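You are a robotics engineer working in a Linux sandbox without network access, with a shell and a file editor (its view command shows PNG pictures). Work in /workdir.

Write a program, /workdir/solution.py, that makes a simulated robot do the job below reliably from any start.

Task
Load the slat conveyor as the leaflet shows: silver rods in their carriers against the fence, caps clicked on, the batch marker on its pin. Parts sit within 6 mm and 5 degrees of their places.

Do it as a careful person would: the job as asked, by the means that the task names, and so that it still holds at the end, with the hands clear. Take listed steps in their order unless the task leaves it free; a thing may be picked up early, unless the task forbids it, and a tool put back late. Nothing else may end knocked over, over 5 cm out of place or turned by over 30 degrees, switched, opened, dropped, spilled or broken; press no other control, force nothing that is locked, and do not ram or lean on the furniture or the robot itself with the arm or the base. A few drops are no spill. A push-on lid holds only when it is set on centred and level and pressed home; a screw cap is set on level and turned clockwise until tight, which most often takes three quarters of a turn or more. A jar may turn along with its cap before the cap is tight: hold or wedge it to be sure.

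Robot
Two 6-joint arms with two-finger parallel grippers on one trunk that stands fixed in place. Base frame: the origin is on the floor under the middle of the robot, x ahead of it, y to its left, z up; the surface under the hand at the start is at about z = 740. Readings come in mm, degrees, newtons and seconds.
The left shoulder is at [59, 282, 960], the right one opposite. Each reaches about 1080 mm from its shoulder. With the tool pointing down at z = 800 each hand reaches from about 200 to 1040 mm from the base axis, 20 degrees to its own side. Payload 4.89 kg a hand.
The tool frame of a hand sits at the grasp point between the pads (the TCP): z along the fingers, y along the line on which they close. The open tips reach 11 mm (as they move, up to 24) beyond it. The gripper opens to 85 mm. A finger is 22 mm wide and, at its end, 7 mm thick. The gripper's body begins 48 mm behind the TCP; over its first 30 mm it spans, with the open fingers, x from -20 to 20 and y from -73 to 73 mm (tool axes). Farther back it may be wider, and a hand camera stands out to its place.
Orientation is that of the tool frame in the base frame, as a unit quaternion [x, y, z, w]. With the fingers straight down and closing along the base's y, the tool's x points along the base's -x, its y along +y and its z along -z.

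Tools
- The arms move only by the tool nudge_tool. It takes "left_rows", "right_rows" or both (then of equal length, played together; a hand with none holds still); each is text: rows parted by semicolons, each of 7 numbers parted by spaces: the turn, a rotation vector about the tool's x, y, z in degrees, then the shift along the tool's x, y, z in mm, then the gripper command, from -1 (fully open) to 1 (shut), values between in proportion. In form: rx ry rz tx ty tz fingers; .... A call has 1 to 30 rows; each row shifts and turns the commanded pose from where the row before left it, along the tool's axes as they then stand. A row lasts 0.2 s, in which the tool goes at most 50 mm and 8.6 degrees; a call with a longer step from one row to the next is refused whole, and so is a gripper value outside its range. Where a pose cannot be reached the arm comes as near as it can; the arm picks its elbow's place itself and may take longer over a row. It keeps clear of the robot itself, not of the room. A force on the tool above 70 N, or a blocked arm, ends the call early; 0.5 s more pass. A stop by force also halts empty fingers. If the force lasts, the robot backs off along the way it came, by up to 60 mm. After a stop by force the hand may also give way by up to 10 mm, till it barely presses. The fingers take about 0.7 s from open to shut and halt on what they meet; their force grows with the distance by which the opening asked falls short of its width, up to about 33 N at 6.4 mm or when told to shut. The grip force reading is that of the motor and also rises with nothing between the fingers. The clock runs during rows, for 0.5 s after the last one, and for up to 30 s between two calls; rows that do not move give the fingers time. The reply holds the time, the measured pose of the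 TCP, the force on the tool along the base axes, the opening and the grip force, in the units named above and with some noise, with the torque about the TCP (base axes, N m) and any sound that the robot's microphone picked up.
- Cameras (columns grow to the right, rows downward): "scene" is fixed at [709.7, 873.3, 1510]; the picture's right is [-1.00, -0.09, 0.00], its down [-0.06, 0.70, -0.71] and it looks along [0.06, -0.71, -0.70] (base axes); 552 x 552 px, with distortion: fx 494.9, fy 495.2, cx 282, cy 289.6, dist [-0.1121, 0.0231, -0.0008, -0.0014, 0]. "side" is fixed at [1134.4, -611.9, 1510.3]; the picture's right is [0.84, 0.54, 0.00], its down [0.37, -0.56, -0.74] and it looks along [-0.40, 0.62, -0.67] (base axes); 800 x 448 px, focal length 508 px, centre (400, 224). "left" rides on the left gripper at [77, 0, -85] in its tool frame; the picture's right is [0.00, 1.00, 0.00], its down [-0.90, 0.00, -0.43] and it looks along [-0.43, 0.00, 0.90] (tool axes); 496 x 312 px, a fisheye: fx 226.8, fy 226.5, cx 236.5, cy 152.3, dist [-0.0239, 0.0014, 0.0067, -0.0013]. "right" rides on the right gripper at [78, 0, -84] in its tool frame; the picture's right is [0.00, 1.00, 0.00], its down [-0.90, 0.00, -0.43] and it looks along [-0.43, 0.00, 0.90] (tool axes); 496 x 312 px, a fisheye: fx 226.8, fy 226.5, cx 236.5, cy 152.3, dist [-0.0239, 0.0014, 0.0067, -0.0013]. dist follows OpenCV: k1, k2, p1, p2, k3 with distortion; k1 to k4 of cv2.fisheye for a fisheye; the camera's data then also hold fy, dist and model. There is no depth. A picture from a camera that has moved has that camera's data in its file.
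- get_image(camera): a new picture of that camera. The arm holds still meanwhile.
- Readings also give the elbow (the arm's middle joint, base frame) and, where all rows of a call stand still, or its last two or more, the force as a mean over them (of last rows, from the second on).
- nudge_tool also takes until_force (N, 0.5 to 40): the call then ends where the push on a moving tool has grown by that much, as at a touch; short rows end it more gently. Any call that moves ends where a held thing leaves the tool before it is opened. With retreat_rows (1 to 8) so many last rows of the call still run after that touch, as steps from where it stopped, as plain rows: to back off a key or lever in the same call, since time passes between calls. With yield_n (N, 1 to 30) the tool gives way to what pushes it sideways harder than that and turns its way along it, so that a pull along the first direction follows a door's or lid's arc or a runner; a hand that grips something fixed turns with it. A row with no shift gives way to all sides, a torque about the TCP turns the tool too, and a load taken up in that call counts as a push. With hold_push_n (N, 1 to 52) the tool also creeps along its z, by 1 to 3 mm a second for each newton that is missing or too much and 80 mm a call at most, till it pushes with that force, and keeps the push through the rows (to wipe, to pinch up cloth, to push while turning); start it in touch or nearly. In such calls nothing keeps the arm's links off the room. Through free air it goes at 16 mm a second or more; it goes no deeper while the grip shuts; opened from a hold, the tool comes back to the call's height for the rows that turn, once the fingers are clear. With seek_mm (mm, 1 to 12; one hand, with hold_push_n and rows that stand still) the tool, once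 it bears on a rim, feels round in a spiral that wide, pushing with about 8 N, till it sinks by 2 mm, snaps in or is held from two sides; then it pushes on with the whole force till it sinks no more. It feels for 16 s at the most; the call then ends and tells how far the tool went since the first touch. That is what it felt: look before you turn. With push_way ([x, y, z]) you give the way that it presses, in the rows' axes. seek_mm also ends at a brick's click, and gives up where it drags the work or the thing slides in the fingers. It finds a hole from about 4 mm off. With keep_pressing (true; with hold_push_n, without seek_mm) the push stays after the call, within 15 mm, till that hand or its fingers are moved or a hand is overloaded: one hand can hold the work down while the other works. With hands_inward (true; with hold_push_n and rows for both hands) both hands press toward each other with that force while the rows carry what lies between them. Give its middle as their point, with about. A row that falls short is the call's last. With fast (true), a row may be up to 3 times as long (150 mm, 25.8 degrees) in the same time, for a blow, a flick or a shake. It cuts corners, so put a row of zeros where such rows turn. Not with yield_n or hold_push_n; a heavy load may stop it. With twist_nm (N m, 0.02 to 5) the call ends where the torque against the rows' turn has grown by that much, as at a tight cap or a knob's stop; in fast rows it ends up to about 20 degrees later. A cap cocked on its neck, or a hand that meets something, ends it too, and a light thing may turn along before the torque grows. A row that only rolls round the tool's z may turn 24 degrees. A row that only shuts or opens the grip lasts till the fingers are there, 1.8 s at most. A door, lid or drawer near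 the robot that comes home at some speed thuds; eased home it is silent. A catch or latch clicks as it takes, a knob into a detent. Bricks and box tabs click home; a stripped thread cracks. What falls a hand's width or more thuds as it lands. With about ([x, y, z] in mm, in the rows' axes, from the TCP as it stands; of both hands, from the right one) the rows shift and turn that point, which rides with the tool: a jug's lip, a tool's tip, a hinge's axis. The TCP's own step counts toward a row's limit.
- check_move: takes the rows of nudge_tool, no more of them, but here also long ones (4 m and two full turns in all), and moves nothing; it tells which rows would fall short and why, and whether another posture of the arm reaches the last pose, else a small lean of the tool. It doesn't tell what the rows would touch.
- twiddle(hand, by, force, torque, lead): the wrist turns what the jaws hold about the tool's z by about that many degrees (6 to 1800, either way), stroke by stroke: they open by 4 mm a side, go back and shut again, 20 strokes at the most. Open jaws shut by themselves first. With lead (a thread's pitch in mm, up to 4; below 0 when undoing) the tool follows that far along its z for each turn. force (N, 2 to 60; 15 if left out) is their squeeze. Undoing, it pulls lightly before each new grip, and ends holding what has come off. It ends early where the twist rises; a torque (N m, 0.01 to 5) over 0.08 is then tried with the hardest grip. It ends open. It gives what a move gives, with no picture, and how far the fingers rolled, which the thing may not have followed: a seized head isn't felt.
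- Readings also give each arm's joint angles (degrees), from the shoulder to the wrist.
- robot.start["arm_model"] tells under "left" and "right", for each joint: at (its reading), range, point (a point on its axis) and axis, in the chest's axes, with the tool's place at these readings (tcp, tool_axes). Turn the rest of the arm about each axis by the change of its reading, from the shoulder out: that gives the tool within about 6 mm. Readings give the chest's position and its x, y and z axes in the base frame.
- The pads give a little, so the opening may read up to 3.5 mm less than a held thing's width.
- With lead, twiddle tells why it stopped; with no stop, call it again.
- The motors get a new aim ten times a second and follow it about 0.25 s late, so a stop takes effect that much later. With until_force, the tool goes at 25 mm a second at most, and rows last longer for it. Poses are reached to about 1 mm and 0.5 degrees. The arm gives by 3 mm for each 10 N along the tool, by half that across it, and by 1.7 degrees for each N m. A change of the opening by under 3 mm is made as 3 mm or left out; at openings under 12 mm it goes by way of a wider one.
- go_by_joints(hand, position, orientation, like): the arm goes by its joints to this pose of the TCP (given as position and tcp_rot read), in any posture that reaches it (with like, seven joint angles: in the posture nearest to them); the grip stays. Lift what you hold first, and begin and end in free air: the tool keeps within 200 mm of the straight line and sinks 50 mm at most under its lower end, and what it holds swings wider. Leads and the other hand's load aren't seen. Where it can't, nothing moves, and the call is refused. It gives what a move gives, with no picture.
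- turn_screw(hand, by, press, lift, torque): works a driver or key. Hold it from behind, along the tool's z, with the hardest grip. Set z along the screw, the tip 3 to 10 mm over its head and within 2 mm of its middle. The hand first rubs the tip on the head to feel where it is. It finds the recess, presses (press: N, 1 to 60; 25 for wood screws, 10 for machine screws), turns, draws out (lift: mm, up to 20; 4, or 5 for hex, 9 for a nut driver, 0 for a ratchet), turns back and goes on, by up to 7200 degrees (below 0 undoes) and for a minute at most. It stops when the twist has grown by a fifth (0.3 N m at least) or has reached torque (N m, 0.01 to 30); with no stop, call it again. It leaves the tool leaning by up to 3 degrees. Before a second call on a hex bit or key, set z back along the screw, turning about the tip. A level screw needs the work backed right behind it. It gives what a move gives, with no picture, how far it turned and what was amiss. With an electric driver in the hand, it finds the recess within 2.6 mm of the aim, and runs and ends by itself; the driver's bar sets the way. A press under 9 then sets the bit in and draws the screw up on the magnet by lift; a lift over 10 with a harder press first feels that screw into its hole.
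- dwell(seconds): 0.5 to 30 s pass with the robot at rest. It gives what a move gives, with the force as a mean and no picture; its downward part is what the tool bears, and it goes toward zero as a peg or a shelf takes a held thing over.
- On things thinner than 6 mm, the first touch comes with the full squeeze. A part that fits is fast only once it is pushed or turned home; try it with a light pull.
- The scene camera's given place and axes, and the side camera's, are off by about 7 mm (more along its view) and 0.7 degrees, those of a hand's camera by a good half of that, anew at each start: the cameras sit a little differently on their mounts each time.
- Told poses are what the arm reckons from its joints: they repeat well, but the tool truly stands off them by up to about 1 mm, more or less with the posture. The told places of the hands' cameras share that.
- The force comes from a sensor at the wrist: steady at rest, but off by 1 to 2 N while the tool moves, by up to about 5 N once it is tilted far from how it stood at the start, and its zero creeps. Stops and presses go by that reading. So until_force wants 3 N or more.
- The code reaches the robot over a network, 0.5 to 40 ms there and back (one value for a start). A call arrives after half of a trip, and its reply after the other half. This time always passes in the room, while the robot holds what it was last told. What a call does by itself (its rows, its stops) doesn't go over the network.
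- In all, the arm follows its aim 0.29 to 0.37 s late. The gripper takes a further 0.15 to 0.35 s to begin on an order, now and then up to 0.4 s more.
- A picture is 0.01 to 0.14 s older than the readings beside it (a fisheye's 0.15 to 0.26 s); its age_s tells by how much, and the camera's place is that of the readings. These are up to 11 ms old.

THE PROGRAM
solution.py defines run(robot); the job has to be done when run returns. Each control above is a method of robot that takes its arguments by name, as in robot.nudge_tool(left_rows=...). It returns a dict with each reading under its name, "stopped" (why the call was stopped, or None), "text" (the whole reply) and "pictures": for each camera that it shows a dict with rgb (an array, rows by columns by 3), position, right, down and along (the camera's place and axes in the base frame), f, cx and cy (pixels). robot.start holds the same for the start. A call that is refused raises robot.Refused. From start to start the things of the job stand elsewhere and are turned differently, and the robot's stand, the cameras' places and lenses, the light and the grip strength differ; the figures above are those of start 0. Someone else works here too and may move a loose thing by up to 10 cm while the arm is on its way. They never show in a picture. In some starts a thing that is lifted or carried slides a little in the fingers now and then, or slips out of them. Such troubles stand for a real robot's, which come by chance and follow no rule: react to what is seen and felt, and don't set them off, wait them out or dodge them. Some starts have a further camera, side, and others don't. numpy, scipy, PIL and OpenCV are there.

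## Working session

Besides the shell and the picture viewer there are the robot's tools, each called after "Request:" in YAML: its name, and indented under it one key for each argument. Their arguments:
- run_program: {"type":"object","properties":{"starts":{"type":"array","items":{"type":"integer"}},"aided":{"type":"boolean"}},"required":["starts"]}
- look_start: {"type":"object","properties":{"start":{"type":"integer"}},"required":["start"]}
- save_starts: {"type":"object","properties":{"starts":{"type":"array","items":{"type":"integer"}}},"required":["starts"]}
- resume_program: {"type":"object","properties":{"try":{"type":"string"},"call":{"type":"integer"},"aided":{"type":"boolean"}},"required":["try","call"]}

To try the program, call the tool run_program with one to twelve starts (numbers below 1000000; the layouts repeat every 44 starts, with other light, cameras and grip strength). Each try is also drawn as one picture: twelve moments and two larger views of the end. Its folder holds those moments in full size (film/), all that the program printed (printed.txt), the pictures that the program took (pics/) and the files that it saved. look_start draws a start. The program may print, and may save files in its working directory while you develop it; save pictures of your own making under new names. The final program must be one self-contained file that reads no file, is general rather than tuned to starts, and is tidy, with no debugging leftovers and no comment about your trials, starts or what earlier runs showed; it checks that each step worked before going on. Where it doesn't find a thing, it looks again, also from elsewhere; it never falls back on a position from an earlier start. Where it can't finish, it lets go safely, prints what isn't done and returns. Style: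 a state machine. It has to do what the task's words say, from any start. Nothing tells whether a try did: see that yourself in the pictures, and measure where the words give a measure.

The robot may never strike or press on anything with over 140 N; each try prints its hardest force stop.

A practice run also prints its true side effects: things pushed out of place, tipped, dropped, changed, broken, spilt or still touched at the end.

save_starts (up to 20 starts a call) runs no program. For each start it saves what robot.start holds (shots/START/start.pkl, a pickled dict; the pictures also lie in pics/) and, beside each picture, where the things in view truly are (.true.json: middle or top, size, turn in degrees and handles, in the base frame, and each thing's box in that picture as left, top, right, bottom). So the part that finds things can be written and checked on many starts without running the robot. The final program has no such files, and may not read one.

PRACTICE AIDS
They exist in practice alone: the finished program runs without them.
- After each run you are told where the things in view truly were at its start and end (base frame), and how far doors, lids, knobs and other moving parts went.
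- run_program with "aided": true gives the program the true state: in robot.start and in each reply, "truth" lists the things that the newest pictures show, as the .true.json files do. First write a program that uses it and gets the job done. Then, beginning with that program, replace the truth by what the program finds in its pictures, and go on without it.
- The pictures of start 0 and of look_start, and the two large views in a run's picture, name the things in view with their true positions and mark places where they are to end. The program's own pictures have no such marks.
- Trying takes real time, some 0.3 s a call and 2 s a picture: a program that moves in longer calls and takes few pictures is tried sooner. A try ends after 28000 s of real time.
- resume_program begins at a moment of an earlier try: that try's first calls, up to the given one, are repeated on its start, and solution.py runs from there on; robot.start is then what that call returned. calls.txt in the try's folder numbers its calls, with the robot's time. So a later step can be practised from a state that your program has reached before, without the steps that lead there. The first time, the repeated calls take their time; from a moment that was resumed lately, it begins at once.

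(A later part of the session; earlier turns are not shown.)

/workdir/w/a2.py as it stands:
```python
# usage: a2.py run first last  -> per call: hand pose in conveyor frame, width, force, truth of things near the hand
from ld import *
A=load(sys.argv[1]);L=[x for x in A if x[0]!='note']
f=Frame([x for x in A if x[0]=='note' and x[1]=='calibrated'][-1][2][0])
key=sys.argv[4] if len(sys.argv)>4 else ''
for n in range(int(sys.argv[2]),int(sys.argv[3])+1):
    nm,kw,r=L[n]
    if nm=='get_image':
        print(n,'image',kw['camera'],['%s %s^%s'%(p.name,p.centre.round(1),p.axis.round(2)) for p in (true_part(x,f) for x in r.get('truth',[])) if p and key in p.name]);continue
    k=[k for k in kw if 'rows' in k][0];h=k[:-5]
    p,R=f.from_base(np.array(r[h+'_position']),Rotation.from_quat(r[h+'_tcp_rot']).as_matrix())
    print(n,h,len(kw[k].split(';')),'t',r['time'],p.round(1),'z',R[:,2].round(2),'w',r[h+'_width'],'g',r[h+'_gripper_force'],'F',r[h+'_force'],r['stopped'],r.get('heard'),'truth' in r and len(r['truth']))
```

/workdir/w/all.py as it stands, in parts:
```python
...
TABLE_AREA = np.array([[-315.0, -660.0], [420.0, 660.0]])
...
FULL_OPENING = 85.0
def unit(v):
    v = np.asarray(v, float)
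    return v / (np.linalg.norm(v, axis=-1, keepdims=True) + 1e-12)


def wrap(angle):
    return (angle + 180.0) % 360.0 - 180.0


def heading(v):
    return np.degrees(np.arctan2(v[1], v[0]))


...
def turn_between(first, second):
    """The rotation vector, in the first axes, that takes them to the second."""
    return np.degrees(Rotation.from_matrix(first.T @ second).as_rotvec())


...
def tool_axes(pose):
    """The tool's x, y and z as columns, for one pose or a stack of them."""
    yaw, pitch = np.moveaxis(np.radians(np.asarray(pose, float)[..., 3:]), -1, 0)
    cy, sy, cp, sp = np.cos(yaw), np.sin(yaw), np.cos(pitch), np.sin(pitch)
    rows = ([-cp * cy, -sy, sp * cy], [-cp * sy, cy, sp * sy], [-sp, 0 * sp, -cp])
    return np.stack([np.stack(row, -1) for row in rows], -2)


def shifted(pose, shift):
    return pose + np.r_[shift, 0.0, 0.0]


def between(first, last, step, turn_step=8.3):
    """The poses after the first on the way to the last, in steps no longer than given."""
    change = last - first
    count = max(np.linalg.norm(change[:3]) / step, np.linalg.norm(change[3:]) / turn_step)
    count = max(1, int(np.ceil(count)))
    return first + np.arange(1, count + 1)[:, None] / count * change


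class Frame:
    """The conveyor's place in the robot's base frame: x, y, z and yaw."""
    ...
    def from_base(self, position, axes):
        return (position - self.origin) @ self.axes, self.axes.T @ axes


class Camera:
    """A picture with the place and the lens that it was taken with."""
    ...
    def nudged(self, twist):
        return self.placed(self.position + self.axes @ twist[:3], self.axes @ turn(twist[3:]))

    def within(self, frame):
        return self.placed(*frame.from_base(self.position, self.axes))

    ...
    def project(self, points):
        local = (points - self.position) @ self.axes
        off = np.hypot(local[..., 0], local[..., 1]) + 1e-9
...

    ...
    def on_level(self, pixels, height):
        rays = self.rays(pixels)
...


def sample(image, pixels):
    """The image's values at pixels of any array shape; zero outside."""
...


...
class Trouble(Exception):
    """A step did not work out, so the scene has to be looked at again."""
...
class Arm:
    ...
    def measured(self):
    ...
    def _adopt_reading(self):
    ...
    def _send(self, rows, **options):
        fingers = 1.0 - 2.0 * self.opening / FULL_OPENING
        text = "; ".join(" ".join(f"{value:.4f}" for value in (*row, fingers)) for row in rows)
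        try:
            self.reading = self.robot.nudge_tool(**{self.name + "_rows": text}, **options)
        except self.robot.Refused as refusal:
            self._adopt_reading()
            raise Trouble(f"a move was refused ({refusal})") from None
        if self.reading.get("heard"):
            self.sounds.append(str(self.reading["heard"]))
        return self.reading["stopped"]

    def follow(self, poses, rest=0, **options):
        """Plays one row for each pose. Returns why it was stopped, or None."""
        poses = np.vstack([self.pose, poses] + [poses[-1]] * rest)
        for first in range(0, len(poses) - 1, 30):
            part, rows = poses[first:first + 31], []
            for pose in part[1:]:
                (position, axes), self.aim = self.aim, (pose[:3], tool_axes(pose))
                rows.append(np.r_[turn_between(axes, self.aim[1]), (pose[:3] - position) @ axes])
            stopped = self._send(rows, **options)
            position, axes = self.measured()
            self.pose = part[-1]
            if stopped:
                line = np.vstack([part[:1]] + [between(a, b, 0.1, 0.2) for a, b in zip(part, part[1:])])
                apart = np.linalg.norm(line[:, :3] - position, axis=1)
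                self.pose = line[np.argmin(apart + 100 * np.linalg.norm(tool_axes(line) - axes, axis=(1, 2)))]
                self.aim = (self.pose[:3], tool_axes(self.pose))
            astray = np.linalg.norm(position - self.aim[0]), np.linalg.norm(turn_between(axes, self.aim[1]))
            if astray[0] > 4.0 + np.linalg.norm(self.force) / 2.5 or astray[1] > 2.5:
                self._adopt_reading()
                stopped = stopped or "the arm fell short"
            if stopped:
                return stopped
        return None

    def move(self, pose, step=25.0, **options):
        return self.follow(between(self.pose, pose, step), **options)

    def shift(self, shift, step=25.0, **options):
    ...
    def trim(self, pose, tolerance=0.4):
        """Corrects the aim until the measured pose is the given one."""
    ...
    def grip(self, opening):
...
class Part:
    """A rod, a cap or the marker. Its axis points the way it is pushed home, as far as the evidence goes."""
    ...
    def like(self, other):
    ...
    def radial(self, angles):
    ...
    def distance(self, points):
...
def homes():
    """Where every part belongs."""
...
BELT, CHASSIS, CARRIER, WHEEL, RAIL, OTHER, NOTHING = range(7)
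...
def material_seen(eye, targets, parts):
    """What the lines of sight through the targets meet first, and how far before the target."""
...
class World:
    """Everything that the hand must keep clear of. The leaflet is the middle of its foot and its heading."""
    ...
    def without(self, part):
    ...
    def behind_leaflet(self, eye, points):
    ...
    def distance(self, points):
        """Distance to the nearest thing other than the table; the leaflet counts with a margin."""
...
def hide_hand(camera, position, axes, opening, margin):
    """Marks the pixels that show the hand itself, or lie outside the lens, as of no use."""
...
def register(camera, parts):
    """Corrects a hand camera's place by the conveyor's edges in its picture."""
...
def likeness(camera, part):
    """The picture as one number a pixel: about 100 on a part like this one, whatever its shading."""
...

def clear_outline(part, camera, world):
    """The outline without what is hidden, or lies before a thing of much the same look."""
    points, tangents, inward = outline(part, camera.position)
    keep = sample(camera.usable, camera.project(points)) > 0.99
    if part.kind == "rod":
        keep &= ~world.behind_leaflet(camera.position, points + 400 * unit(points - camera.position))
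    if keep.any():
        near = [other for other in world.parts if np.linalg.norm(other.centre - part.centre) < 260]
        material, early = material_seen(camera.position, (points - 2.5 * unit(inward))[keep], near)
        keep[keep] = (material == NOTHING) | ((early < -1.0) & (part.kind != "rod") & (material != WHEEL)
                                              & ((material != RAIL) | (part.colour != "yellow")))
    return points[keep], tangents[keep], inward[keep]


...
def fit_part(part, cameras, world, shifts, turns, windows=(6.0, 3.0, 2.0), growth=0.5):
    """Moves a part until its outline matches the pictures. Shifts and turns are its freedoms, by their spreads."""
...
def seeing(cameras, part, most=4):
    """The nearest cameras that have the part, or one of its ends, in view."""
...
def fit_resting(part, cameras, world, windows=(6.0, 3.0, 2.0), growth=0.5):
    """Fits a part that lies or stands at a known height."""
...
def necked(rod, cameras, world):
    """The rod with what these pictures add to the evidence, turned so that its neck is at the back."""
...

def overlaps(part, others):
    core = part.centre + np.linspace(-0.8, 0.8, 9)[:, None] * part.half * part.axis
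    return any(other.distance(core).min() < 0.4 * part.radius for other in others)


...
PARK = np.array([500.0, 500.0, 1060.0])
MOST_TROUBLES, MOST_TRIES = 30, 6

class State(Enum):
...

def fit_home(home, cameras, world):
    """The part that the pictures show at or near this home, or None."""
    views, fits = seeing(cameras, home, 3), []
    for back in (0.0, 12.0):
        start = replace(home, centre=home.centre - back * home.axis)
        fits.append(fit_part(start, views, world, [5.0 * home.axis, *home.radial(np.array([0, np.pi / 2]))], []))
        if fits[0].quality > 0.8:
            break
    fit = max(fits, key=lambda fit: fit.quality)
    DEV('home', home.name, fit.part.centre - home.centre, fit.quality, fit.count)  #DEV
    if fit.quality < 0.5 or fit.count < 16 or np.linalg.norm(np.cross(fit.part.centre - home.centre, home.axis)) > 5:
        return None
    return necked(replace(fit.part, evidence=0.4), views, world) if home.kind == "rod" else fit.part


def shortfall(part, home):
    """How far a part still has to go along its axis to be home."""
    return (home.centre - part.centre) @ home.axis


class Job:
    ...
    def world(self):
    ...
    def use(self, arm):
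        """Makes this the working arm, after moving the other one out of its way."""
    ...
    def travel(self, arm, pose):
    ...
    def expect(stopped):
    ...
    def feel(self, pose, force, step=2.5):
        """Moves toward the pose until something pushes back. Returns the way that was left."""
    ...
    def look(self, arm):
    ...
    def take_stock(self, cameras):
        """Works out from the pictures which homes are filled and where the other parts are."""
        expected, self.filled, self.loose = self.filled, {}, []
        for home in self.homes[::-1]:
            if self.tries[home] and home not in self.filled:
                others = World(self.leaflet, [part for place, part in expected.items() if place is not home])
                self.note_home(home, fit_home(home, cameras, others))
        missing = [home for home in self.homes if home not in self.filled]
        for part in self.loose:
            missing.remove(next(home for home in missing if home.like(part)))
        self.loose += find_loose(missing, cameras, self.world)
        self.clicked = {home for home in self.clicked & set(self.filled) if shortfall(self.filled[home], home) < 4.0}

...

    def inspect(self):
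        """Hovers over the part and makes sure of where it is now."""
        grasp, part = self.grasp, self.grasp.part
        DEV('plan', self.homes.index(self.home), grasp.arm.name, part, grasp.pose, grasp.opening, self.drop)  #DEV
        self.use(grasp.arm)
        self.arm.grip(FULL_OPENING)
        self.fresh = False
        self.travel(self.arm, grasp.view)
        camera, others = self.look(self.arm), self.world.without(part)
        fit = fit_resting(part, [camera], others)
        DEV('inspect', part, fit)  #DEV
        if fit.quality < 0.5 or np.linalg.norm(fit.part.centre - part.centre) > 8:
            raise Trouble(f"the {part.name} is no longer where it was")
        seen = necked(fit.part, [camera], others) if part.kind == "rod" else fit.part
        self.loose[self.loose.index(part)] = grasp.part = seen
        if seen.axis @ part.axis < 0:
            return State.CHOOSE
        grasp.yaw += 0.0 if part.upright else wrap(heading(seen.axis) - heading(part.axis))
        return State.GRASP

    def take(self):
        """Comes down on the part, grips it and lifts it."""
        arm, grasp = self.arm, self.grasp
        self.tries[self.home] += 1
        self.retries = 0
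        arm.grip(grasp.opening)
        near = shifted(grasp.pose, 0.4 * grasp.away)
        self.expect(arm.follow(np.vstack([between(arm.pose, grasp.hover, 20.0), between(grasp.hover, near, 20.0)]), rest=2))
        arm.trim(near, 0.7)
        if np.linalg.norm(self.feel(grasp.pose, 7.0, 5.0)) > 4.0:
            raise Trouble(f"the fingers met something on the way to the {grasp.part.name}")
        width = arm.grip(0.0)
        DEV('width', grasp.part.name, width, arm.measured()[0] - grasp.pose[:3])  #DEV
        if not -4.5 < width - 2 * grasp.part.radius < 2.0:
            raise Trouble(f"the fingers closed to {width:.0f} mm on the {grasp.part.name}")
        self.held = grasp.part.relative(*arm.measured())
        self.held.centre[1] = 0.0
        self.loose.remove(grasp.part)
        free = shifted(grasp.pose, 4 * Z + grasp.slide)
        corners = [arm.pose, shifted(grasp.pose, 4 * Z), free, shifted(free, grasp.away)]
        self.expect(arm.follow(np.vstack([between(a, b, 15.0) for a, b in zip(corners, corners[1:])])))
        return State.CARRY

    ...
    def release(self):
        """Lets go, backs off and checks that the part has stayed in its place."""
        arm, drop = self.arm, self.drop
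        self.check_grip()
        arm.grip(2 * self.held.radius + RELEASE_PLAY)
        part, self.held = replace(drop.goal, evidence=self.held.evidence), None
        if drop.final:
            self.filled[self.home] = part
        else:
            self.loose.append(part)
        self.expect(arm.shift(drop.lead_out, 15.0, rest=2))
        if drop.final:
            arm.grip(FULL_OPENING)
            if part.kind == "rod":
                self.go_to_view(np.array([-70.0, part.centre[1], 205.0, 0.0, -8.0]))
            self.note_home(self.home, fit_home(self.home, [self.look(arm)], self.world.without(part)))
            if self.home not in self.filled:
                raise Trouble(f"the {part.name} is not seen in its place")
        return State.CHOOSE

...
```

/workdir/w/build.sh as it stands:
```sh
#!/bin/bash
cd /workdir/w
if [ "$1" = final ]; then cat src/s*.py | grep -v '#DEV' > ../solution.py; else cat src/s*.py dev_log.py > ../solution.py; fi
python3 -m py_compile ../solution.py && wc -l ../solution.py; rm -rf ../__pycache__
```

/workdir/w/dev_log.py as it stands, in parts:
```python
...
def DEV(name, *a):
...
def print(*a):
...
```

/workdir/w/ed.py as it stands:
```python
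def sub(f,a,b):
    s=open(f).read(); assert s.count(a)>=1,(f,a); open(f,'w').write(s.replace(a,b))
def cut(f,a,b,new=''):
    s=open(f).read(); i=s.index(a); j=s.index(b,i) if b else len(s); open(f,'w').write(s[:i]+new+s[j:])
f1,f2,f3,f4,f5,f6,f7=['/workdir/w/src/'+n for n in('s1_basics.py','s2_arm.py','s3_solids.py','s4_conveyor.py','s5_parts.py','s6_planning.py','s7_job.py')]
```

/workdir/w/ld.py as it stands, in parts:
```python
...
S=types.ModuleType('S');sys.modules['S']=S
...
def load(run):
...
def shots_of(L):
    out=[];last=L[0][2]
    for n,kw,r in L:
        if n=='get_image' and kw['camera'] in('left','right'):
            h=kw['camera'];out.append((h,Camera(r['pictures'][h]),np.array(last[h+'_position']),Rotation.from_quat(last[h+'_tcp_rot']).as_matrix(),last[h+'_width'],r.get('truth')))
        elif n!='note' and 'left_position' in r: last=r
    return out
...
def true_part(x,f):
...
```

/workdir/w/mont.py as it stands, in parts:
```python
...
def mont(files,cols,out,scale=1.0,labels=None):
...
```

```bash
cd /workdir/w; python3 a2.py 010_start5 369 376 "red cap" | cut -c1-200; awk '$1>=372 && $1<=560' ../runs/010_start5/dev.txt | grep -v -E " home |state" | cut -c1-250
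```

```text
369 left 1 t 649.7 [-203.6   16.4  114.9] z [-0.    0.37 -0.93] w 45.9 g 0.1 F [0.1, 0.2, -1.8] None None 16
370 left 6 t 651.5 [-204.5   15.2   63.6] z [-0.    0.37 -0.93] w 45.9 g 0.1 F [0.1, 0.2, -1.5] None None 16
371 left 7 t 653.6 [-204.4   15.2   30.1] z [-0.    0.37 -0.93] w 45.9 g 0.1 F [0.0, 0.0, -1.3] None None 16
372 left 1 t 655.1 [-204.4   15.2   30.1] z [-0.    0.37 -0.93] w 21.8 g 33.7 F [0.0, 0.0, -1.3] None None 16
373 left 8 t 657.2 [-204.5   15.6  118.3] z [ 0.    0.37 -0.93] w 0.0 g 24.8 F [-0.3, 0.2, -2.1] stopped in row 8 (left hand): the held thing left the tool; the commanded pose is now the measured one 
374 left 1 t 658.1 [-204.4   15.7  118.3] z [-0.    0.37 -0.93] w 0.0 g 25.2 F [-0.2, 0.2, -2.2] None None 16
375 left 1 t 659.4 [-204.5   15.7  118.3] z [-0.    0.37 -0.93] w 10.0 g 0.1 F [-0.2, 0.2, -2.3] None None 16
376 left 1 t 661.3 [-204.4   15.7  118.3] z [-0.    0.37 -0.93] w 85.1 g 0.1 F [-0.1, 0.2, -2.0] None None 16
372 t655 width red cap 21.80 [-0.1 -0.2  0.9]
373 t657 STOP stopped in row 8 (left hand): the held thing left the tool; the commanded pose is now the measured one
373 t657 PRINT grasp: a move ended early (stopped in row 8 (left hand): the held thing left the tool; the commanded pose is now the measured one)
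399 t701 PRINT survey: a move ended early (the arm fell short)
427 t745 stock [907.9 100.2 739.3   0.1] [160.8  20.    0. ] [red cap@[-172.5 -123.8    9. ]^[0.0, 0.0, -1.0], red cap@[-204.9  -10.    11. ]^[0.0, 1.0, 0.0], blue cap@[-217.   -52.6    9. ]^[0.0, 0.0, -1.0], yellow cap@[-210.1 -216.8    9. ]^[0.0, 0
427 t745 plan 11 left red cap@[-204.9  -10.    11. ]^[0.0, 1.0, 0.0] [-204.9  -17.4   29.1  -90.2  -22. ] 46.00 drop(red cap@[-115.2  -29.   101.3]^[1.0, 0.0, 0.0] y-180 True)
430 t759 inspect red cap@[-204.9  -10.    11. ]^[0.0, 1.0, 0.0] fit(red cap@[-206.1  -10.8   11. ]^[-0.0, 1.0, 0.0] q1.00 n46)
435 t768 width red cap 21.80 [ 0.2 -0.3  0.2]
438 t773 hold red cap@[-149.3  -28.8  101.5]^[1.0, 0.0, 0.0] fit(red cap@[-150.5  -28.7  102.6]^[1.0, 0.0, 0.0] q1.00 n13)
440 t778 cap short 1.56 [-2.  -1.3 -0.3]
441 t780 heard snap
441 t780 cap pushed [-0.  0.  0.  0.  0.] [-3.9 -1.2 -0.8] [snap]
446 t786 plan 12 left blue cap@[-217.   -52.6    9. ]^[0.0, 0.0, -1.0] [-213.   -59.6   28.9  -60.   -22. ] 51.00 drop(blue cap@[-115.2  -87.   103.8]^[1.0, 0.0, 0.0] y0 True)
449 t792 inspect blue cap@[-217.   -52.6    9. ]^[0.0, 0.0, -1.0] fit(blue cap@[-218.2  -52.7    9. ]^[0.0, 0.0, -1.0] q1.00 n46)
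456 t803 width blue cap 26.60 [-0.5 -0.1  0.3]
459 t809 hold blue cap@[-149.5  -86.7  103.7]^[1.0, 0.01, -0.0] fit(blue cap@[-149.1  -86.7  104.3]^[1.0, 0.01, 0.02] q1.00 n15)
463 t816 cap short 1.07 [-2.  -3.5  1.3]
464 t818 heard snap
464 t818 cap pushed [1.6 0.  0.  0.  0. ] [-0.7 -3.7  1.3] [snap]
469 t824 plan 13 right yellow cap@[-210.1 -216.8    9. ]^[0.0, 0.0, -1.0] [-203.3 -220.7   28.3  -30.   -22. ] 58.00 drop(yellow cap@[-115.2 -145.   107.3]^[1.0, 0.0, 0.0] y0 True)
473 t834 inspect yellow cap@[-210.1 -216.8    9. ]^[0.0, 0.0, -1.0] fit(yellow cap@[-209.9 -216.     9. ]^[0.0, 0.0, -1.0] q1.00 n46)
479 t844 width yellow cap 34.00 [-0.4  0.4 -0.5]
482 t850 hold yellow cap@[-149.1 -144.7  106.9]^[1.0, -0.0, 0.0] fit(yellow cap@[-148.7 -145.1  106.3]^[1.0, -0.0, 0.02] q0.91 n22)
487 t858 cap short -0.01 [-1.7  1.9 -1.3]
488 t860 heard snap
488 t860 cap pushed [2.5 0.  0.  0.  0. ] [-0.3  1.9 -1.3] [snap]
493 t866 plan 14 right red cap@[-172.5 -123.8    9. ]^[0.0, 0.0, -1.0] [-179.6 -127.9   29.1 -150.   -22. ] 46.00 drop(red cap@[-115.2 -203.   101.3]^[1.0, 0.0, 0.0] y0 True)
496 t873 inspect red cap@[-172.5 -123.8    9. ]^[0.0, 0.0, -1.0] fit(red cap@[-171.4 -123.8    9. ]^[0.0, 0.0, -1.0] q1.00 n46)
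500 t880 width red cap 21.80 [0.2 0.3 0. ]
501 t882 STOP stopped in row 8 (right hand): the held thing left the tool; the commanded pose is now the measured one
501 t882 PRINT grasp: a move ended early (stopped in row 8 (right hand): the held thing left the tool; the commanded pose is now the measured one)
530 t930 stock [907.9 100.2 739.3   0.1] [160.8  20.    0. ] [red cap@[-211.2 -163.4   11. ]^[0.72, 0.69, 0.0]] [yellow cap@[-115.6 -144.1  107.6]^[1.0, 0.0, 0.0], 32 mm rod@[ -31.7 -145.   107.3]^[1.0, 0.0, 0.0], blue cap@[-115.6  -87.4  104.3]^[1.0
530 t930 plan 14 right red cap@[-211.2 -163.4   11. ]^[0.72, 0.69, 0.0] [-221.6 -173.4   28.1   43.6   40. ] 46.00 drop(red cap@[-115.2 -203.   101.3]^[1.0, 0.0, 0.0] y0 True)
534 t946 inspect red cap@[-211.2 -163.4   11. ]^[0.72, 0.69, 0.0] fit(red cap@[-210.3 -162.4   11. ]^[0.72, 0.69, 0.0] q1.00 n46)
539 t955 width red cap 21.80 [ 0.2  0.5 -0.4]
542 t959 hold red cap@[-149.2 -202.3  101.3]^[1.0, 0.0, 0.0] fit(red cap@[-149.  -202.1  102.3]^[1.0, 0.0, -0.01] q0.62 n16)
547 t966 cap short 12.56 [ 0.2  1.2 -0.8]
548 t985 cap seek [ 0.3  1.8 -3.5 -0.1 -0.5] time: 984.7
549 t987 heard snap
549 t987 cap pushed [ 2.1  1.8 -3.5 -0.1 -0.5] [-3.7 -0.5 -0.8] [snap]
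```

```bash
cd /workdir/w; cat > a4.py <<'E'
from ld import *
A=load('010_start5');L=[x for x in A if x[0]!='note']
f=Frame([x for x in A if x[0]=='note' and x[1]=='calibrated'][-1][2][0])
ims=[];lab=[]
for rng,pt in (((400,431),(-205,-10.7,11)),((503,535),(-211,-163.5,11))):
    for n in range(*rng):
        if L[n][0]=='get_image':
            c=Camera(list(L[n][2]['pictures'].values())[0]).within(f);uv=c.project(np.array(pt,float))
            d=np.linalg.norm(c.position-pt)
            if d<330 and 30<uv[0]<466 and 25<uv[1]<290:
                im=cv2.getRectSubPix(c.rgb,(50,50),tuple(map(float,uv)))[:,:,::-1]
                ims.append(cv2.resize(im,None,fx=5,fy=5,interpolation=cv2.INTER_CUBIC));lab.append('%d %s'%(n,(c.position-pt).round().astype(int)))
mont(ims,5,'m1.png',1,lab)
print([x for x in L[430][2]['truth'] if 'red' in x['name']])
E
python3 a4.py
```

```text
[{'name': 'red rod cap', 'centre': [736.0, -24.0, 749.0], 'size': [22.0, 22.0, 18.0], 'yaw': 70.0, 'tilt': 0, 'foot_top_z': [740.0, 758.0]}, {'name': 'red rod cap', 'centre': [793.0, 187.0, 841.0], 'size': [22.0, 22.0, 18.0], 'yaw': 90.0, 'tilt': 90, 'foot_top_z': [826.0, 856.0]}, {'name': 'red rod cap', 'centre': [703.0, 89.0, 751.0], 'size': [22.0, 22.0, 18.0], 'yaw': 0.0, 'tilt': 90, 'foot_top_z': [736.0, 766.0]}]
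```

View /workdir/w/m1.png

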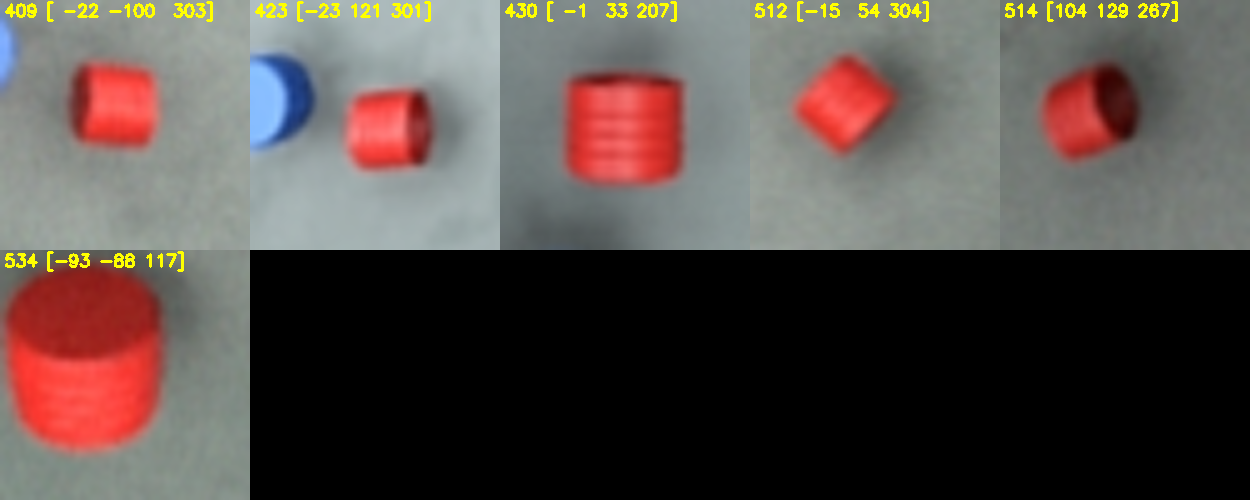

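```bash
cd /workdir/w; cat > a5.py <<'E'
# in-hand history of every held part: prints those that move in the fingers
from ld import *
for run in sys.argv[1:]:
    A=load(run);L=[x for x in A if x[0]!='note']
    f=Frame([0,0,0,0]);cur=None;hist=[]
    def flush():
        if len(hist)>1:
            d=[np.linalg.norm(h[1]-hist[0][1]) for h in hist];a=[abs(h[2]-hist[0][2]) for h in hist]
            if max(d)>2.4 or max(a)>4:
                print(run,cur,' '.join('%d:%s/%d'%(h[0],np.rint(h[1]-hist[0][1]).astype(int).tolist(),h[2]-hist[0][2]) for i,h in enumerate(hist) if i==0 or np.linalg.norm(h[1]-hist[i-1][1])>1.7 or abs(h[2]-hist[i-1][2])>2).replace(', ',','))
    for n,(nm,kw,r) in enumerate(L):
        if nm!='nudge_tool' or 'truth' not in r: continue
        k=[k for k in kw if 'rows' in k][0];h=k[:-5];shut=float(kw[k].split()[-1])>0.99
        p,R=np.array(r[h+'_position']),Rotation.from_quat(r[h+'_tcp_rot']).as_matrix()
        if not shut:
            if hist: flush()
            hist=[];cur=None;continue
        T=[x for x in r['truth'] if true_part(x,f)]
        if cur is None:
            x=min(T,key=lambda x:true_part(x,f).distance(p+R[:,2]*18));cur=x['name'];ref=(np.array(x['centre'])-p)@R
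        T=[x for x in T if x['name']==cur]
        if not T: continue
        x=min(T,key=lambda x:np.linalg.norm((np.array(x['centre'])-p)@R-ref));q=true_part(x,f)
        if np.linalg.norm((q.centre-p)@R-ref)>50 and r[h+'_width']>5: continue
        pitch=np.degrees(np.arccos(-R[2,2]))*np.sign(-R[2,0]+1e-9)
        if not hist: t0=x['tilt'];p0=pitch
        hist.append((n,(q.centre-p)@R,abs(abs(x['tilt']-t0)-abs(pitch-p0))))
E
python3 a5.py 009_start0 010_start{1,2,3,4,5,6,7,9} | cut -c1-220
```

```text
009_start0 batch marker 204:[0,0,0]/0 206:[2,0,3]/1
009_start0 blue rod cap 225:[0,0,0]/0 231:[3,-1,-4]/1
009_start0 red rod cap 243:[0,0,0]/0 250:[2,0,-3]/1
009_start0 yellow rod cap 262:[0,0,0]/0 272:[3,0,-5]/1
009_start0 red rod cap 286:[0,0,0]/0 296:[1,0,-3]/2
009_start0 yellow rod cap 331:[0,0,0]/0 338:[1,1,-3]/2
010_start2 blue rod cap 332:[0,0,0]/0 342:[2,0,-4]/1
010_start2 red rod cap 396:[0,0,0]/0 406:[-1,1,-1]/5 407:[2,0,-7]/5
010_start2 yellow rod cap 419:[0,0,0]/0 429:[2,0,-4]/1
010_start2 red rod cap 441:[0,0,0]/0 447:[2,0,-3]/2
010_start2 yellow rod cap 485:[0,0,0]/0 495:[1,0,-4]/1
010_start3 blue rod cap 275:[0,0,0]/0 285:[2,0,-4]/1
010_start3 red rod cap 298:[0,0,0]/0 308:[0,0,-3]/0
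010_start3 red rod cap 344:[0,0,0]/0 354:[0,0,-3]/2
010_start4 blue rod cap 344:[0,0,0]/0 351:[0,1,0]/3 352:[2,1,-6]/2
010_start4 yellow rod cap 387:[0,0,0]/0
010_start4 blue rod cap 472:[0,0,0]/0 482:[2,1,-3]/0
010_start4 yellow rod cap 496:[0,0,0]/0 502:[0,-1,-3]/0
010_start4 red rod cap 516:[0,0,0]/0 526:[1,1,-2]/2
010_start5 thick silver rod 206:[0,0,0]/0 208:[2,0,1]/1
010_start5 red rod cap 372:[0,0,0]/0 373:[-65,0,67]/89
010_start5 red rod cap 500:[0,0,0]/0 501:[-82,15,61]/91
010_start5 red rod cap 539:[0,0,0]/0 548:[0,0,0]/2
010_start6 blue rod cap 283:[0,0,0]/0 293:[1,0,-3]/2
010_start6 red rod cap 306:[0,0,0]/0 316:[2,0,-5]/2
010_start6 yellow rod cap 328:[0,0,0]/0 339:[2,0,-5]/1
010_start6 red rod cap 352:[0,0,0]/0 358:[1,0,-3]/2
010_start6 yellow rod cap 395:[0,0,0]/0 397:[2,-1,0]/0 405:[3,-1,-3]/0
010_start6 red rod cap 418:[0,0,0]/0 427:[3,0,-4]/2
010_start7 thick silver rod 87:[0,0,0]/0 89:[1,2,0]/0
010_start7 thick silver rod 212:[0,0,0]/0 214:[-2,0,3]/3 222:[-1,0,0]/0
010_start7 red rod cap 307:[0,0,0]/0 317:[0,0,-1]/5 318:[2,0,-3]/4
010_start7 yellow rod cap 331:[0,0,0]/0 333:[2,-2,0]/0
010_start7 red rod cap 351:[0,0,0]/0 353:[2,-1,-1]/0 361:[2,-1,-2]/1
010_start7 blue rod cap 377:[0,0,0]/0 379:[1,0,-2]/1 387:[1,1,-2]/0
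010_start9 thin silver rod 61:[0,0,0]/0 63:[1,0,4]/3 68:[0,0,0]/0
010_start9 thin silver rod 185:[0,0,0]/0 193:[-1,0,-3]/4
010_start9 thick silver rod 337:[0,0,0]/0 344:[-1,0,-2]/2
010_start9 blue rod cap 488:[0,0,0]/0 498:[1,-1,-4]/1
010_start9 red rod cap 511:[0,0,0]/0 521:[0,0,-2]/2
010_start9 yellow rod cap 537:[0,0,0]/0 539:[-2,0,-1]/1 547:[1,1,-6]/1
010_start9 red rod cap 560:[0,0,0]/0 570:[2,0,-4]/2
010_start9 yellow rod cap 584:[0,0,0]/0 593:[4,0,-5]/0
010_start9 red rod cap 671:[0,0,0]/0 677:[2,0,-4]/1
```

```bash
cd /workdir/w; cat >> ld.py <<'E'
class Run:
    def __init__(s,run):
        s.A=load(run);s.L=[x for x in s.A if x[0]!='note'];s.notes=[];n=-1
        for x in s.A:
            if x[0]=='note': s.notes.append((n,x[1],x[2]))
            else: n+=1
        e=[x for x in s.notes if x[1]=='end'][-1][2];s.mounts=dict(zip(('left','right'),e[0]));s.f=Frame(e[1])
        s.leaflet=[x for x in s.notes if x[1]=='stock'][0][2][1]
    def truth(s,n): return [p for p in (true_part(x,s.f) for x in s.L[n][2]['truth']) if p]
    def cam(s,n,reg=None):
        h=s.L[n][1]['camera'];c=Camera(s.L[n][2]['pictures'][h]).nudged(s.mounts[h]).within(s.f)
        m=n
        while h+'_position' not in s.L[m][2]: m-=1
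        r=s.L[m][2];c.hand=s.f.from_base(np.array(r[h+'_position']),Rotation.from_quat(r[h+'_tcp_rot']).as_matrix())
        hide_hand(c,*c.hand,r[h+'_width'],3.0)
        return c if reg is None else register(c,reg)
    def tour(s,n,reg=[]):
        "cameras of the survey that ended at call n"
        a=max(m for m,k,v in s.notes if m<n and k=='state' and v[0]=='SURVEY')
        return [s.cam(m,reg) for m in range(a,n+1) if s.L[m][0]=='get_image' and s.L[m][1]['camera']!='scene']
def unplain(t): return Part(*t[1:])
E
python3 - <<'E'
import sys; sys.path.insert(0,'/workdir/w')
from ed import *
sub(f5,"""        keep &= ~world.behind_leaflet(camera.position, points + 400 * unit(points - camera.position))
""","""        keep &= ~world.behind_leaflet(camera.position, camera.on_level(camera.project(points), 0.0))
""")
E
cat > h1.py <<'E'
from ld import *
import S
for run in sys.argv[1:]:
    R=Run(run);out=[]
    S.DEV=lambda name,*a: out.append('%s%s q%.2f n%d'%(a[0][:2],np.round(a[1],1).tolist(),a[2],a[3]))
    st=[(n,v) for n,k,v in R.notes if k=='stock']
    for n,v in st[1:][-2:]:
        T=R.truth(n);H=[h for h in homes() if any(h.like(unplain(p)) and np.linalg.norm(h.centre-p[3])<6 for p in v[3])]
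        cams=R.tour(n,H);out.clear()
        for h in homes()[:7]:
            fit_home(h,cams,World(R.leaflet,[x for x in H if np.linalg.norm(x.centre-h.centre)>1]))
        print(run,n,len(H),' '.join(out).replace(', ',','))
    out.clear()
    for i,(n,k,v) in enumerate(R.notes):
        if k=='home' and 'rod' in v[0] and R.notes[i-1][1]=='state' and R.notes[i-1][2][0]=='RELEASE':
            hi=[x for x in R.notes[:i] if x[1]=='plan'][-1][2][0];H=homes()
            fit_home(H[hi],[R.cam(n)],World(R.leaflet,H[:hi]))
    print('  checks',' '.join(out).replace(', ',','))
E
python3 h1.py 010_start{1,2,4,5,9}
```

```text
010_start1 756 3 25[-1.1,-1.1,1.6] q0.64 n113 20[-1.6,-0.6,1.9] q0.74 n68 32[-1.2,-0.3,0.0] q0.77 n39 20[0.0,0.0,0.0] q0.00 n55 25[0.0,0.0,0.0] q0.00 n72 32[-1.0,-0.1,-0.7] q0.21 n106 20[0.0,-1.6,0.3] q0.18 n152
010_start1 790 3 25[-1.6,-0.7,2.1] q0.71 n161 20[-1.2,-0.1,1.1] q0.76 n68 32[-1.4,-0.3,-0.2] q0.79 n39 20[0.0,0.0,0.0] q0.00 n60 25[0.0,0.0,0.0] q0.00 n72 32[-1.2,0.4,-0.6] q0.19 n108 20[0.0,-1.0,-0.3] q0.21 n151
  checks 25[0.1,-0.5,-0.0] q0.88 n33 20[0.5,-0.9,-0.0] q0.93 n29 32[-0.2,-0.8,-0.1] q0.81 n27
010_start2 385 9 25[0.1,-1.0,1.7] q0.68 n72 20[-1.2,0.1,1.1] q0.91 n78 32[-0.7,-0.8,1.3] q0.72 n82 20[-1.6,-0.9,-0.1] q0.84 n45 25[-1.2,-0.1,1.3] q0.68 n84 32[-1.8,0.2,1.5] q0.70 n99 20[-1.9,0.7,2.3] q0.69 n150
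010_start2 549 15 25[0.4,-0.6,1.3] q0.65 n69 20[-0.0,-0.2,-0.1] q0.81 n21 32[0.0,-0.3,0.3] q0.95 n39 20[-0.0,-0.8,-0.1] q0.57 n21 25[-0.0,-0.3,0.1] q0.93 n15 32[0.0,-1.2,0.6] q0.59 n17 20[-5.1,-2.2,0.9] q0.68 n117
  checks 25[0.1,0.1,-0.1] q0.76 n41 20[-0.9,-0.0,0.0] q0.88 n41 32[-0.4,-0.6,-0.1] q0.83 n41 20[-0.5,-0.7,-0.1] q0.87 n39 25[-0.6,0.7,-0.1] q0.76 n33 32[-1.0,0.8,-0.0] q0.86 n37 20[-1.5,1.5,-0.0] q0.85 n41
010_start4 440 11 25[-0.0,-0.3,0.6] q0.78 n46 20[0.0,0.2,0.0] q0.86 n22 32[0.0,-0.4,0.2] q0.79 n29 20[-1.1,-0.3,1.9] q0.82 n51 25[-1.5,0.2,0.6] q0.72 n81 32[-1.5,1.0,1.5] q0.69 n174 20[-1.4,-0.5,2.3] q0.71 n173
010_start4 558 15 25[-0.0,-0.3,0.5] q0.71 n41 20[-0.0,0.2,0.0] q0.86 n21 32[0.1,-0.4,1.1] q0.82 n34 20[-8.6,-0.3,-1.3] q0.24 n54 25[-0.0,-0.2,0.1] q0.70 n10 32[-1.0,-1.9,1.3] q0.29 n34 20[-4.7,-1.4,0.9] q0.69 n126
  checks 25[-1.0,0.4,-0.1] q0.77 n39 20[-1.9,-0.2,-0.1] q0.92 n39 32[-1.2,-0.4,-0.1] q0.85 n39 20[-1.5,-0.2,-0.1] q0.85 n39 25[0.2,0.8,0.1] q0.97 n29 32[0.6,0.9,0.0] q0.71 n31 20[-0.4,-0.2,-0.0] q0.84 n37
010_start5 530 14 25[0.0,1.1,0.5] q0.58 n26 20[0.0,0.7,0.1] q0.68 n25 32[-0.0,0.4,0.0] q0.90 n20 20[0.0,0.6,-0.0] q0.65 n20 25[-0.0,-0.6,0.1] q0.57 n21 32[2.3,0.0,1.1] q0.56 n79 20[-0.1,-0.3,1.7] q0.67 n161
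010_start5 581 15 25[2.6,-0.4,1.8] q0.61 n51 20[-0.0,0.8,0.2] q0.74 n27 32[-0.0,0.5,0.0] q0.80 n25 20[0.0,0.4,-0.0] q0.73 n15 25[-0.0,-0.4,0.1] q0.81 n16 32[-0.0,-0.4,0.5] q0.48 n44 20[-5.5,-0.0,2.2] q0.62 n146
  checks 25[-1.1,-0.0,-0.1] q0.77 n39 20[-0.8,-0.6,-0.0] q0.90 n39 32[-1.1,-0.4,-0.1] q0.90 n39 20[-2.0,0.7,-0.1] q0.97 n39 25[-0.7,0.3,-0.1] q0.85 n33 32[-1.2,-0.7,-0.1] q0.84 n37 20[-1.5,-0.1,-0.1] q0.85 n41
010_start9 663 12 25[0.0,-0.6,0.5] q0.82 n38 20[-6.4,-0.0,-1.0] q0.80 n51 32[-9.9,-0.4,0.6] q0.21 n67 20[-16.2,-0.4,0.8] q0.25 n97 25[-0.3,-0.4,0.4] q0.65 n74 32[0.0,1.2,1.3] q0.81 n21 20[-2.0,0.5,1.6] q0.74 n141
010_start9 755 13 25[0.0,-0.4,0.5] q0.72 n43 20[-6.3,-0.1,-1.1] q0.80 n51 32[-8.1,-0.6,0.1] q0.25 n67 20[-10.6,-0.4,1.8] q0.20 n85 25[-0.3,-0.7,0.9] q0.55 n74 32[-1.2,1.2,1.9] q0.53 n32 20[-4.6,-1.1,0.8] q0.65 n113
  checks 25[-1.8,-1.3,-0.3] q0.93 n29 20[0.7,-0.0,0.1] q0.93 n27 32[-2.2,0.4,-0.1] q0.62 n21 20[-5.3,-0.8,-0.2] q0.61 n23 25[-0.4,-1.2,0.0] q0.74 n27 32[0.3,1.0,0.1] q0.69 n29 20[-0.7,-0.0,-0.1] q0.58 n31
```

```bash
cd /workdir/w; python3 - <<'E'
from ed import *
cut(f2,"    def follow(self","    def move(self",'''    def follow(self, poses, rest=0, **options):
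        """Plays one row for each pose, and so many more at rest. Returns why it was stopped, or None."""
        poses = np.vstack([self.pose, self.pose, poses] + [poses[-1]] * rest)
        for first in range(0, len(poses) - 1, 30):
            part, rows = poses[first:first + 31], []
            for pose in part[1:]:
                (position, axes), self.aim = self.aim, (pose[:3], tool_axes(pose))
                rows.append(np.r_[turn_between(axes, self.aim[1]), (pose[:3] - position) @ axes])
            stopped = self._send(rows, **options)
            position, axes = self.measured()
            self.pose = part[-1]
            if stopped:
                line = np.vstack([between(a, b, 0.1, 0.2) for a, b in zip(part, part[1:])])
                apart = np.linalg.norm(line[:, :3] - position, axis=1)
                self.pose = line[np.argmin(apart + 100 * np.linalg.norm(tool_axes(line) - axes, axis=(1, 2)))]
                self.aim = (self.pose[:3], tool_axes(self.pose))
            astray = np.linalg.norm(position - self.aim[0]), np.linalg.norm(turn_between(axes, self.aim[1]))
            if astray[0] > (4.0 if stopped else 10.0) + np.linalg.norm(self.force) / 2.5 or astray[1] > 3.5:
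                self._adopt_reading()
                stopped = stopped or "the arm fell short"
            if stopped:
                return stopped
        if rest:
            self.aim = self.measured()
        return None

''')
sub(f5,'''def overlaps(part, others):''','''def showing(part, cameras, world):
    """How much of the part's own look the pictures have where it should be, from 0 to 1, or None if it is hidden."""
    points, values = part.centre + np.linspace(-0.9, 0.9, 19)[:, None] * part.half * part.axis, []
    for camera in seeing(cameras, part):
        pixels, (material, early) = camera.project(points), material_seen(camera.position, points, world.parts)
        clear = (material == NOTHING) | ((early < 0) & (part.kind != "rod"))
        values += list(sample(likeness(camera, part), pixels)[clear & (sample(camera.usable, pixels) > 0.99)] > 40)
    return np.mean(values) if len(values) > 2 else None


def overlaps(part, others):''')
cut(f7,"def fit_home(","def shortfall(",'''def fit_home(home, cameras, world, expected):
    """The part that is at or near this home, or None. An expected part stays unless the pictures deny it."""
    views, fits = seeing(cameras, home, 3), []
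    for back in (0.0, 12.0):
        start = replace(home, centre=home.centre - back * home.axis)
        fits.append(fit_part(start, views, world, [5.0 * home.axis, *home.radial(np.array([0, np.pi / 2]))], []))
        if fits[0].quality > 0.8:
            break
    fit, shown = max(fits, key=lambda fit: fit.quality), showing(home, cameras, world)
    DEV('home', home.name, fit.part.centre - home.centre, fit.quality, fit.count, shown)  #DEV
    aside = np.linalg.norm(np.cross(fit.part.centre - home.centre, home.axis))
    if fit.quality < (0.7 if expected else 0.5) or fit.count < 16 or aside > 5:
        return expected if shown is None or shown > 0.5 else None
    if home.kind == "rod":
        return necked(replace(fit.part, evidence=expected.evidence + 0.4 if expected else 0.2), views, world)
    return fit.part


''')
sub(f7,"fit_home(home, cameras, others))","fit_home(home, cameras, others, expected.get(home)))")
sub(f7,"fit_home(self.home, [self.look(arm)], self.world.without(part)))","fit_home(self.home, [self.look(arm)], self.world.without(part), part))")
sub(f7,"MOST_TROUBLES, MOST_TRIES = 30, 6","MOST_TROUBLES, MOST_TRIES = 30, 8")
cut(f7,"    def inspect(self):","        if np.linalg.norm(self.feel(grasp.pose",'''    def inspect(self):
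        """Hovers over the part and makes sure of where and how it lies now."""
        grasp, planned = self.grasp, self.grasp.part
        DEV('plan', self.homes.index(self.home), grasp.arm.name, planned, grasp.pose, grasp.opening, self.drop)  #DEV
        self.tries[self.home] += 1
        self.fresh, self.retries = False, 0
        self.use(grasp.arm)
        self.arm.grip(FULL_OPENING)
        self.travel(self.arm, grasp.view)
        self.sight(grasp)
        return State.GRASP if grasp.part.axis @ planned.axis > 0 else State.CHOOSE

    def sight(self, grasp):
        """Corrects a grasp by a new picture of its part."""
        part = grasp.part
        camera, others = self.look(self.arm), self.world.without(part)
        fit = fit_resting(part, [camera], others)
        DEV('inspect', part, fit)  #DEV
        if fit.count < 16:
            return
        if fit.quality < 0.35 or np.linalg.norm(fit.part.centre - part.centre) > 8:
            raise Trouble(f"the {part.name} is no longer where it was")
        if fit.quality > 0.55:
            grasp.yaw += 0.0 if part.upright else wrap(heading(fit.part.axis) - heading(part.axis))
            seen = necked(fit.part, [camera], others) if part.kind == "rod" else fit.part
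            self.loose[self.loose.index(part)] = grasp.part = seen

    def take(self):
        """Comes down on the part, looks once more, grips it and lifts it."""
        arm, grasp, axis = self.arm, self.grasp, self.grasp.part.axis
        arm.grip(grasp.opening)
        near = shifted(grasp.pose, 0.4 * grasp.away)
        self.expect(arm.follow(np.vstack([between(arm.pose, grasp.hover, 20.0), between(grasp.hover, near, 20.0)]), rest=2))
        self.sight(grasp)
        if grasp.part.axis @ axis < 0:
            self.expect(arm.shift(0.6 * grasp.away))
            return State.CHOOSE
        arm.trim(shifted(grasp.pose, 0.4 * grasp.away), 0.7)
''')
E
cat > h2.py <<'E'
from ld import *
for run in sys.argv[1:]:
    R=Run(run)
    st=[(n,v) for n,k,v in R.notes if k=='stock']
    for n,v in st[1:][:1]+st[1:][-1:]:
        H=[h for h in homes() if any(h.like(unplain(p)) and np.linalg.norm(h.centre-p[3])<6 for p in v[3])]
        cams=R.tour(n,H)
        print(run,n,' '.join('%s%s'%('+' if any(np.linalg.norm(x.centre-h.centre)<1 for x in H) else '-',(lambda s:s if s is None else '%.2f'%s)(showing(h,cams,World(R.leaflet,[x for x in H if np.linalg.norm(x.centre-h.centre)>1])))) for h in homes()))
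E
python3 h2.py 010_start{1,2,4,5,9}
```

```text
010_start1 82 +1.00 -0.62 -0.50 -0.27 -0.50 -0.52 -0.33 -0.03 -0.00 -0.00 -0.00 -0.00 -0.00 -0.00 -0.09
010_start1 790 +1.00 +1.00 +0.94 -0.27 -0.56 -0.52 -0.36 -0.00 -0.00 -0.00 -0.25 -0.00 -0.00 -0.00 -0.09
010_start2 220 +1.00 +1.00 -0.95 +1.00 +1.00 -0.55 -0.39 -0.00 -0.00 -0.00 -0.25 -0.00 -0.00 -0.00 -0.07
010_start2 549 +1.00 +1.00 +1.00 +1.00 +1.00 +1.00 +1.00 +1.00 +1.00 +1.00 +1.00 +1.00 +1.00 +1.00 +1.00
010_start4 204 +0.96 +1.00 +0.95 +1.00 +1.00 -0.50 -0.38 -0.00 -0.00 -0.00 -0.33 -0.00 -0.00 -0.00 -0.10
010_start4 558 +1.00 +1.00 +1.00 +1.00 +1.00 +1.00 +1.00 +1.00 +1.00 +1.00 +1.00 +1.00 +1.00 +1.00 +1.00
010_start5 198 +1.00 +1.00 +1.00 +1.00 +1.00 -0.56 -0.38 -0.00 -0.00 -0.00 -0.33 -0.00 -0.00 -0.00 -0.09
010_start5 581 +1.00 +1.00 +1.00 +1.00 +1.00 +1.00 +1.00 +1.00 +1.00 +1.00 +1.00 +1.00 +1.00 +1.00 +1.00
010_start9 104 +1.00 +1.00 -0.40 -0.36 -0.56 -0.63 -0.48 -0.00 -0.00 -0.00 -0.00 -0.00 -0.00 -0.00 -0.11
010_start9 755 +1.00 +1.00 +1.00 +1.00 -0.88 +1.00 +1.00 +1.00 +1.00 +1.00 +1.00 +1.00 -0.00 +1.00 +1.00
```

```bash
cd /workdir/w; python3 - <<'E'
from ed import *
sub(f5,'''def clear_outline(part, camera, world):''','''def over_table(camera, points, world):
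    """Whether the lines of sight through the points go on to the table, missing the leaflet."""
    spots = camera.on_level(camera.project(points), 0.0)
    inside = ((spots[:, :2] > TABLE_AREA[0]) & (spots[:, :2] < TABLE_AREA[1])).all(1)
    return inside & ~world.behind_leaflet(camera.position, spots)


def clear_outline(part, camera, world):''')
sub(f5,"keep &= ~world.behind_leaflet(camera.position, camera.on_level(camera.project(points), 0.0))","keep &= over_table(camera, points, world)")
sub(f5,'''        clear = (material == NOTHING) | ((early < 0) & (part.kind != "rod"))
''','''        clear = (material == NOTHING) & over_table(camera, points, world) if part.kind == "rod" else early < 0
''')
E
python3 h2.py 010_start{1,2,9};python3 h1.py 010_start{1,9}; python3 p1.py 2>&1 | tail -14 | cut -c1-200
```

```text
010_start1 82 +1.00 -0.20 -0.20 -0.11 -0.14 -0.25 -0.06 -0.03 -0.00 -0.00 -0.00 -0.00 -0.00 -0.00 -0.09
010_start1 790 +1.00 +1.00 +1.00 -0.11 -0.14 -0.25 -0.06 -0.00 -0.00 -0.00 -0.25 -0.00 -0.00 -0.00 -0.09
010_start2 220 +1.00 +1.00 -1.00 +1.00 +1.00 -0.18 -0.08 -0.00 -0.00 -0.00 -0.25 -0.00 -0.00 -0.00 -0.07
010_start2 549 +1.00 +1.00 +1.00 +1.00 +1.00 +1.00 +1.00 +1.00 +1.00 +1.00 +1.00 +1.00 +1.00 +1.00 +1.00
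010_start9 104 +1.00 +1.00 -0.14 -0.12 -0.40 -0.22 -0.19 -0.00 -0.00 -0.00 -0.00 -0.00 -0.00 -0.00 -0.11
010_start9 755 +1.00 +1.00 +1.00 +1.00 -1.00 +1.00 +1.00 +1.00 +1.00 +1.00 +1.00 +1.00 -0.00 +1.00 +1.00
start 15 15 t 10.4
start 16 15 t 10.3
   32 mm rod 32 mm rod [ -94.7  -454.59   16.  ] [  0.58   0.29   0.45   0.76 430.     0.65]
   20 mm rod 20 mm rod [-179.01  247.78   10.  ] [  0.01   2.08   0.32   0.74 538.     2.28]
[[ -1.23  -1.67   0.01   0.59 344.     0.65]
 [ -0.66  -1.04   0.03   0.64 380.     0.99]
 [  0.36   0.17   0.27   0.76 433.5    1.76]
 [  1.41   1.7    0.66   0.86 541.7    2.59]
 [  1.8    2.47   0.79   0.93 559.     2.81]]
[[ -1.54  -1.44   0.     0.79 137.  ]
 [ -1.04  -1.25   0.     0.88 155.5 ]
 [ -0.1    0.11   0.     0.99 184.  ]
 [  0.92   0.98   0.     1.   234.75]
 [  1.36   1.44   0.     1.   280.  ]]Traceback (most recent call last):
  File "/workdir/w/h1.py", line 11, in <module>
    fit_home(h,cams,World(R.leaflet,[x for x in H if np.linalg.norm(x.centre-h.centre)>1]))
    ~~~~~~~~^^^^^^^^^^^^^^^^^^^^^^^^^^^^^^^^^^^^^^^^^^^^^^^^^^^^^^^^^^^^^^^^^^^^^^^^^^^^^^^
TypeError: fit_home() missing 1 required positional argument: 'expected'
```

```bash
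cd /workdir/w; sed -i 's/shown is None or shown > 0.5/shown is None or shown > 0.7/' src/s7_job.py; ./build.sh
```

```text
1871 ../solution.py
```

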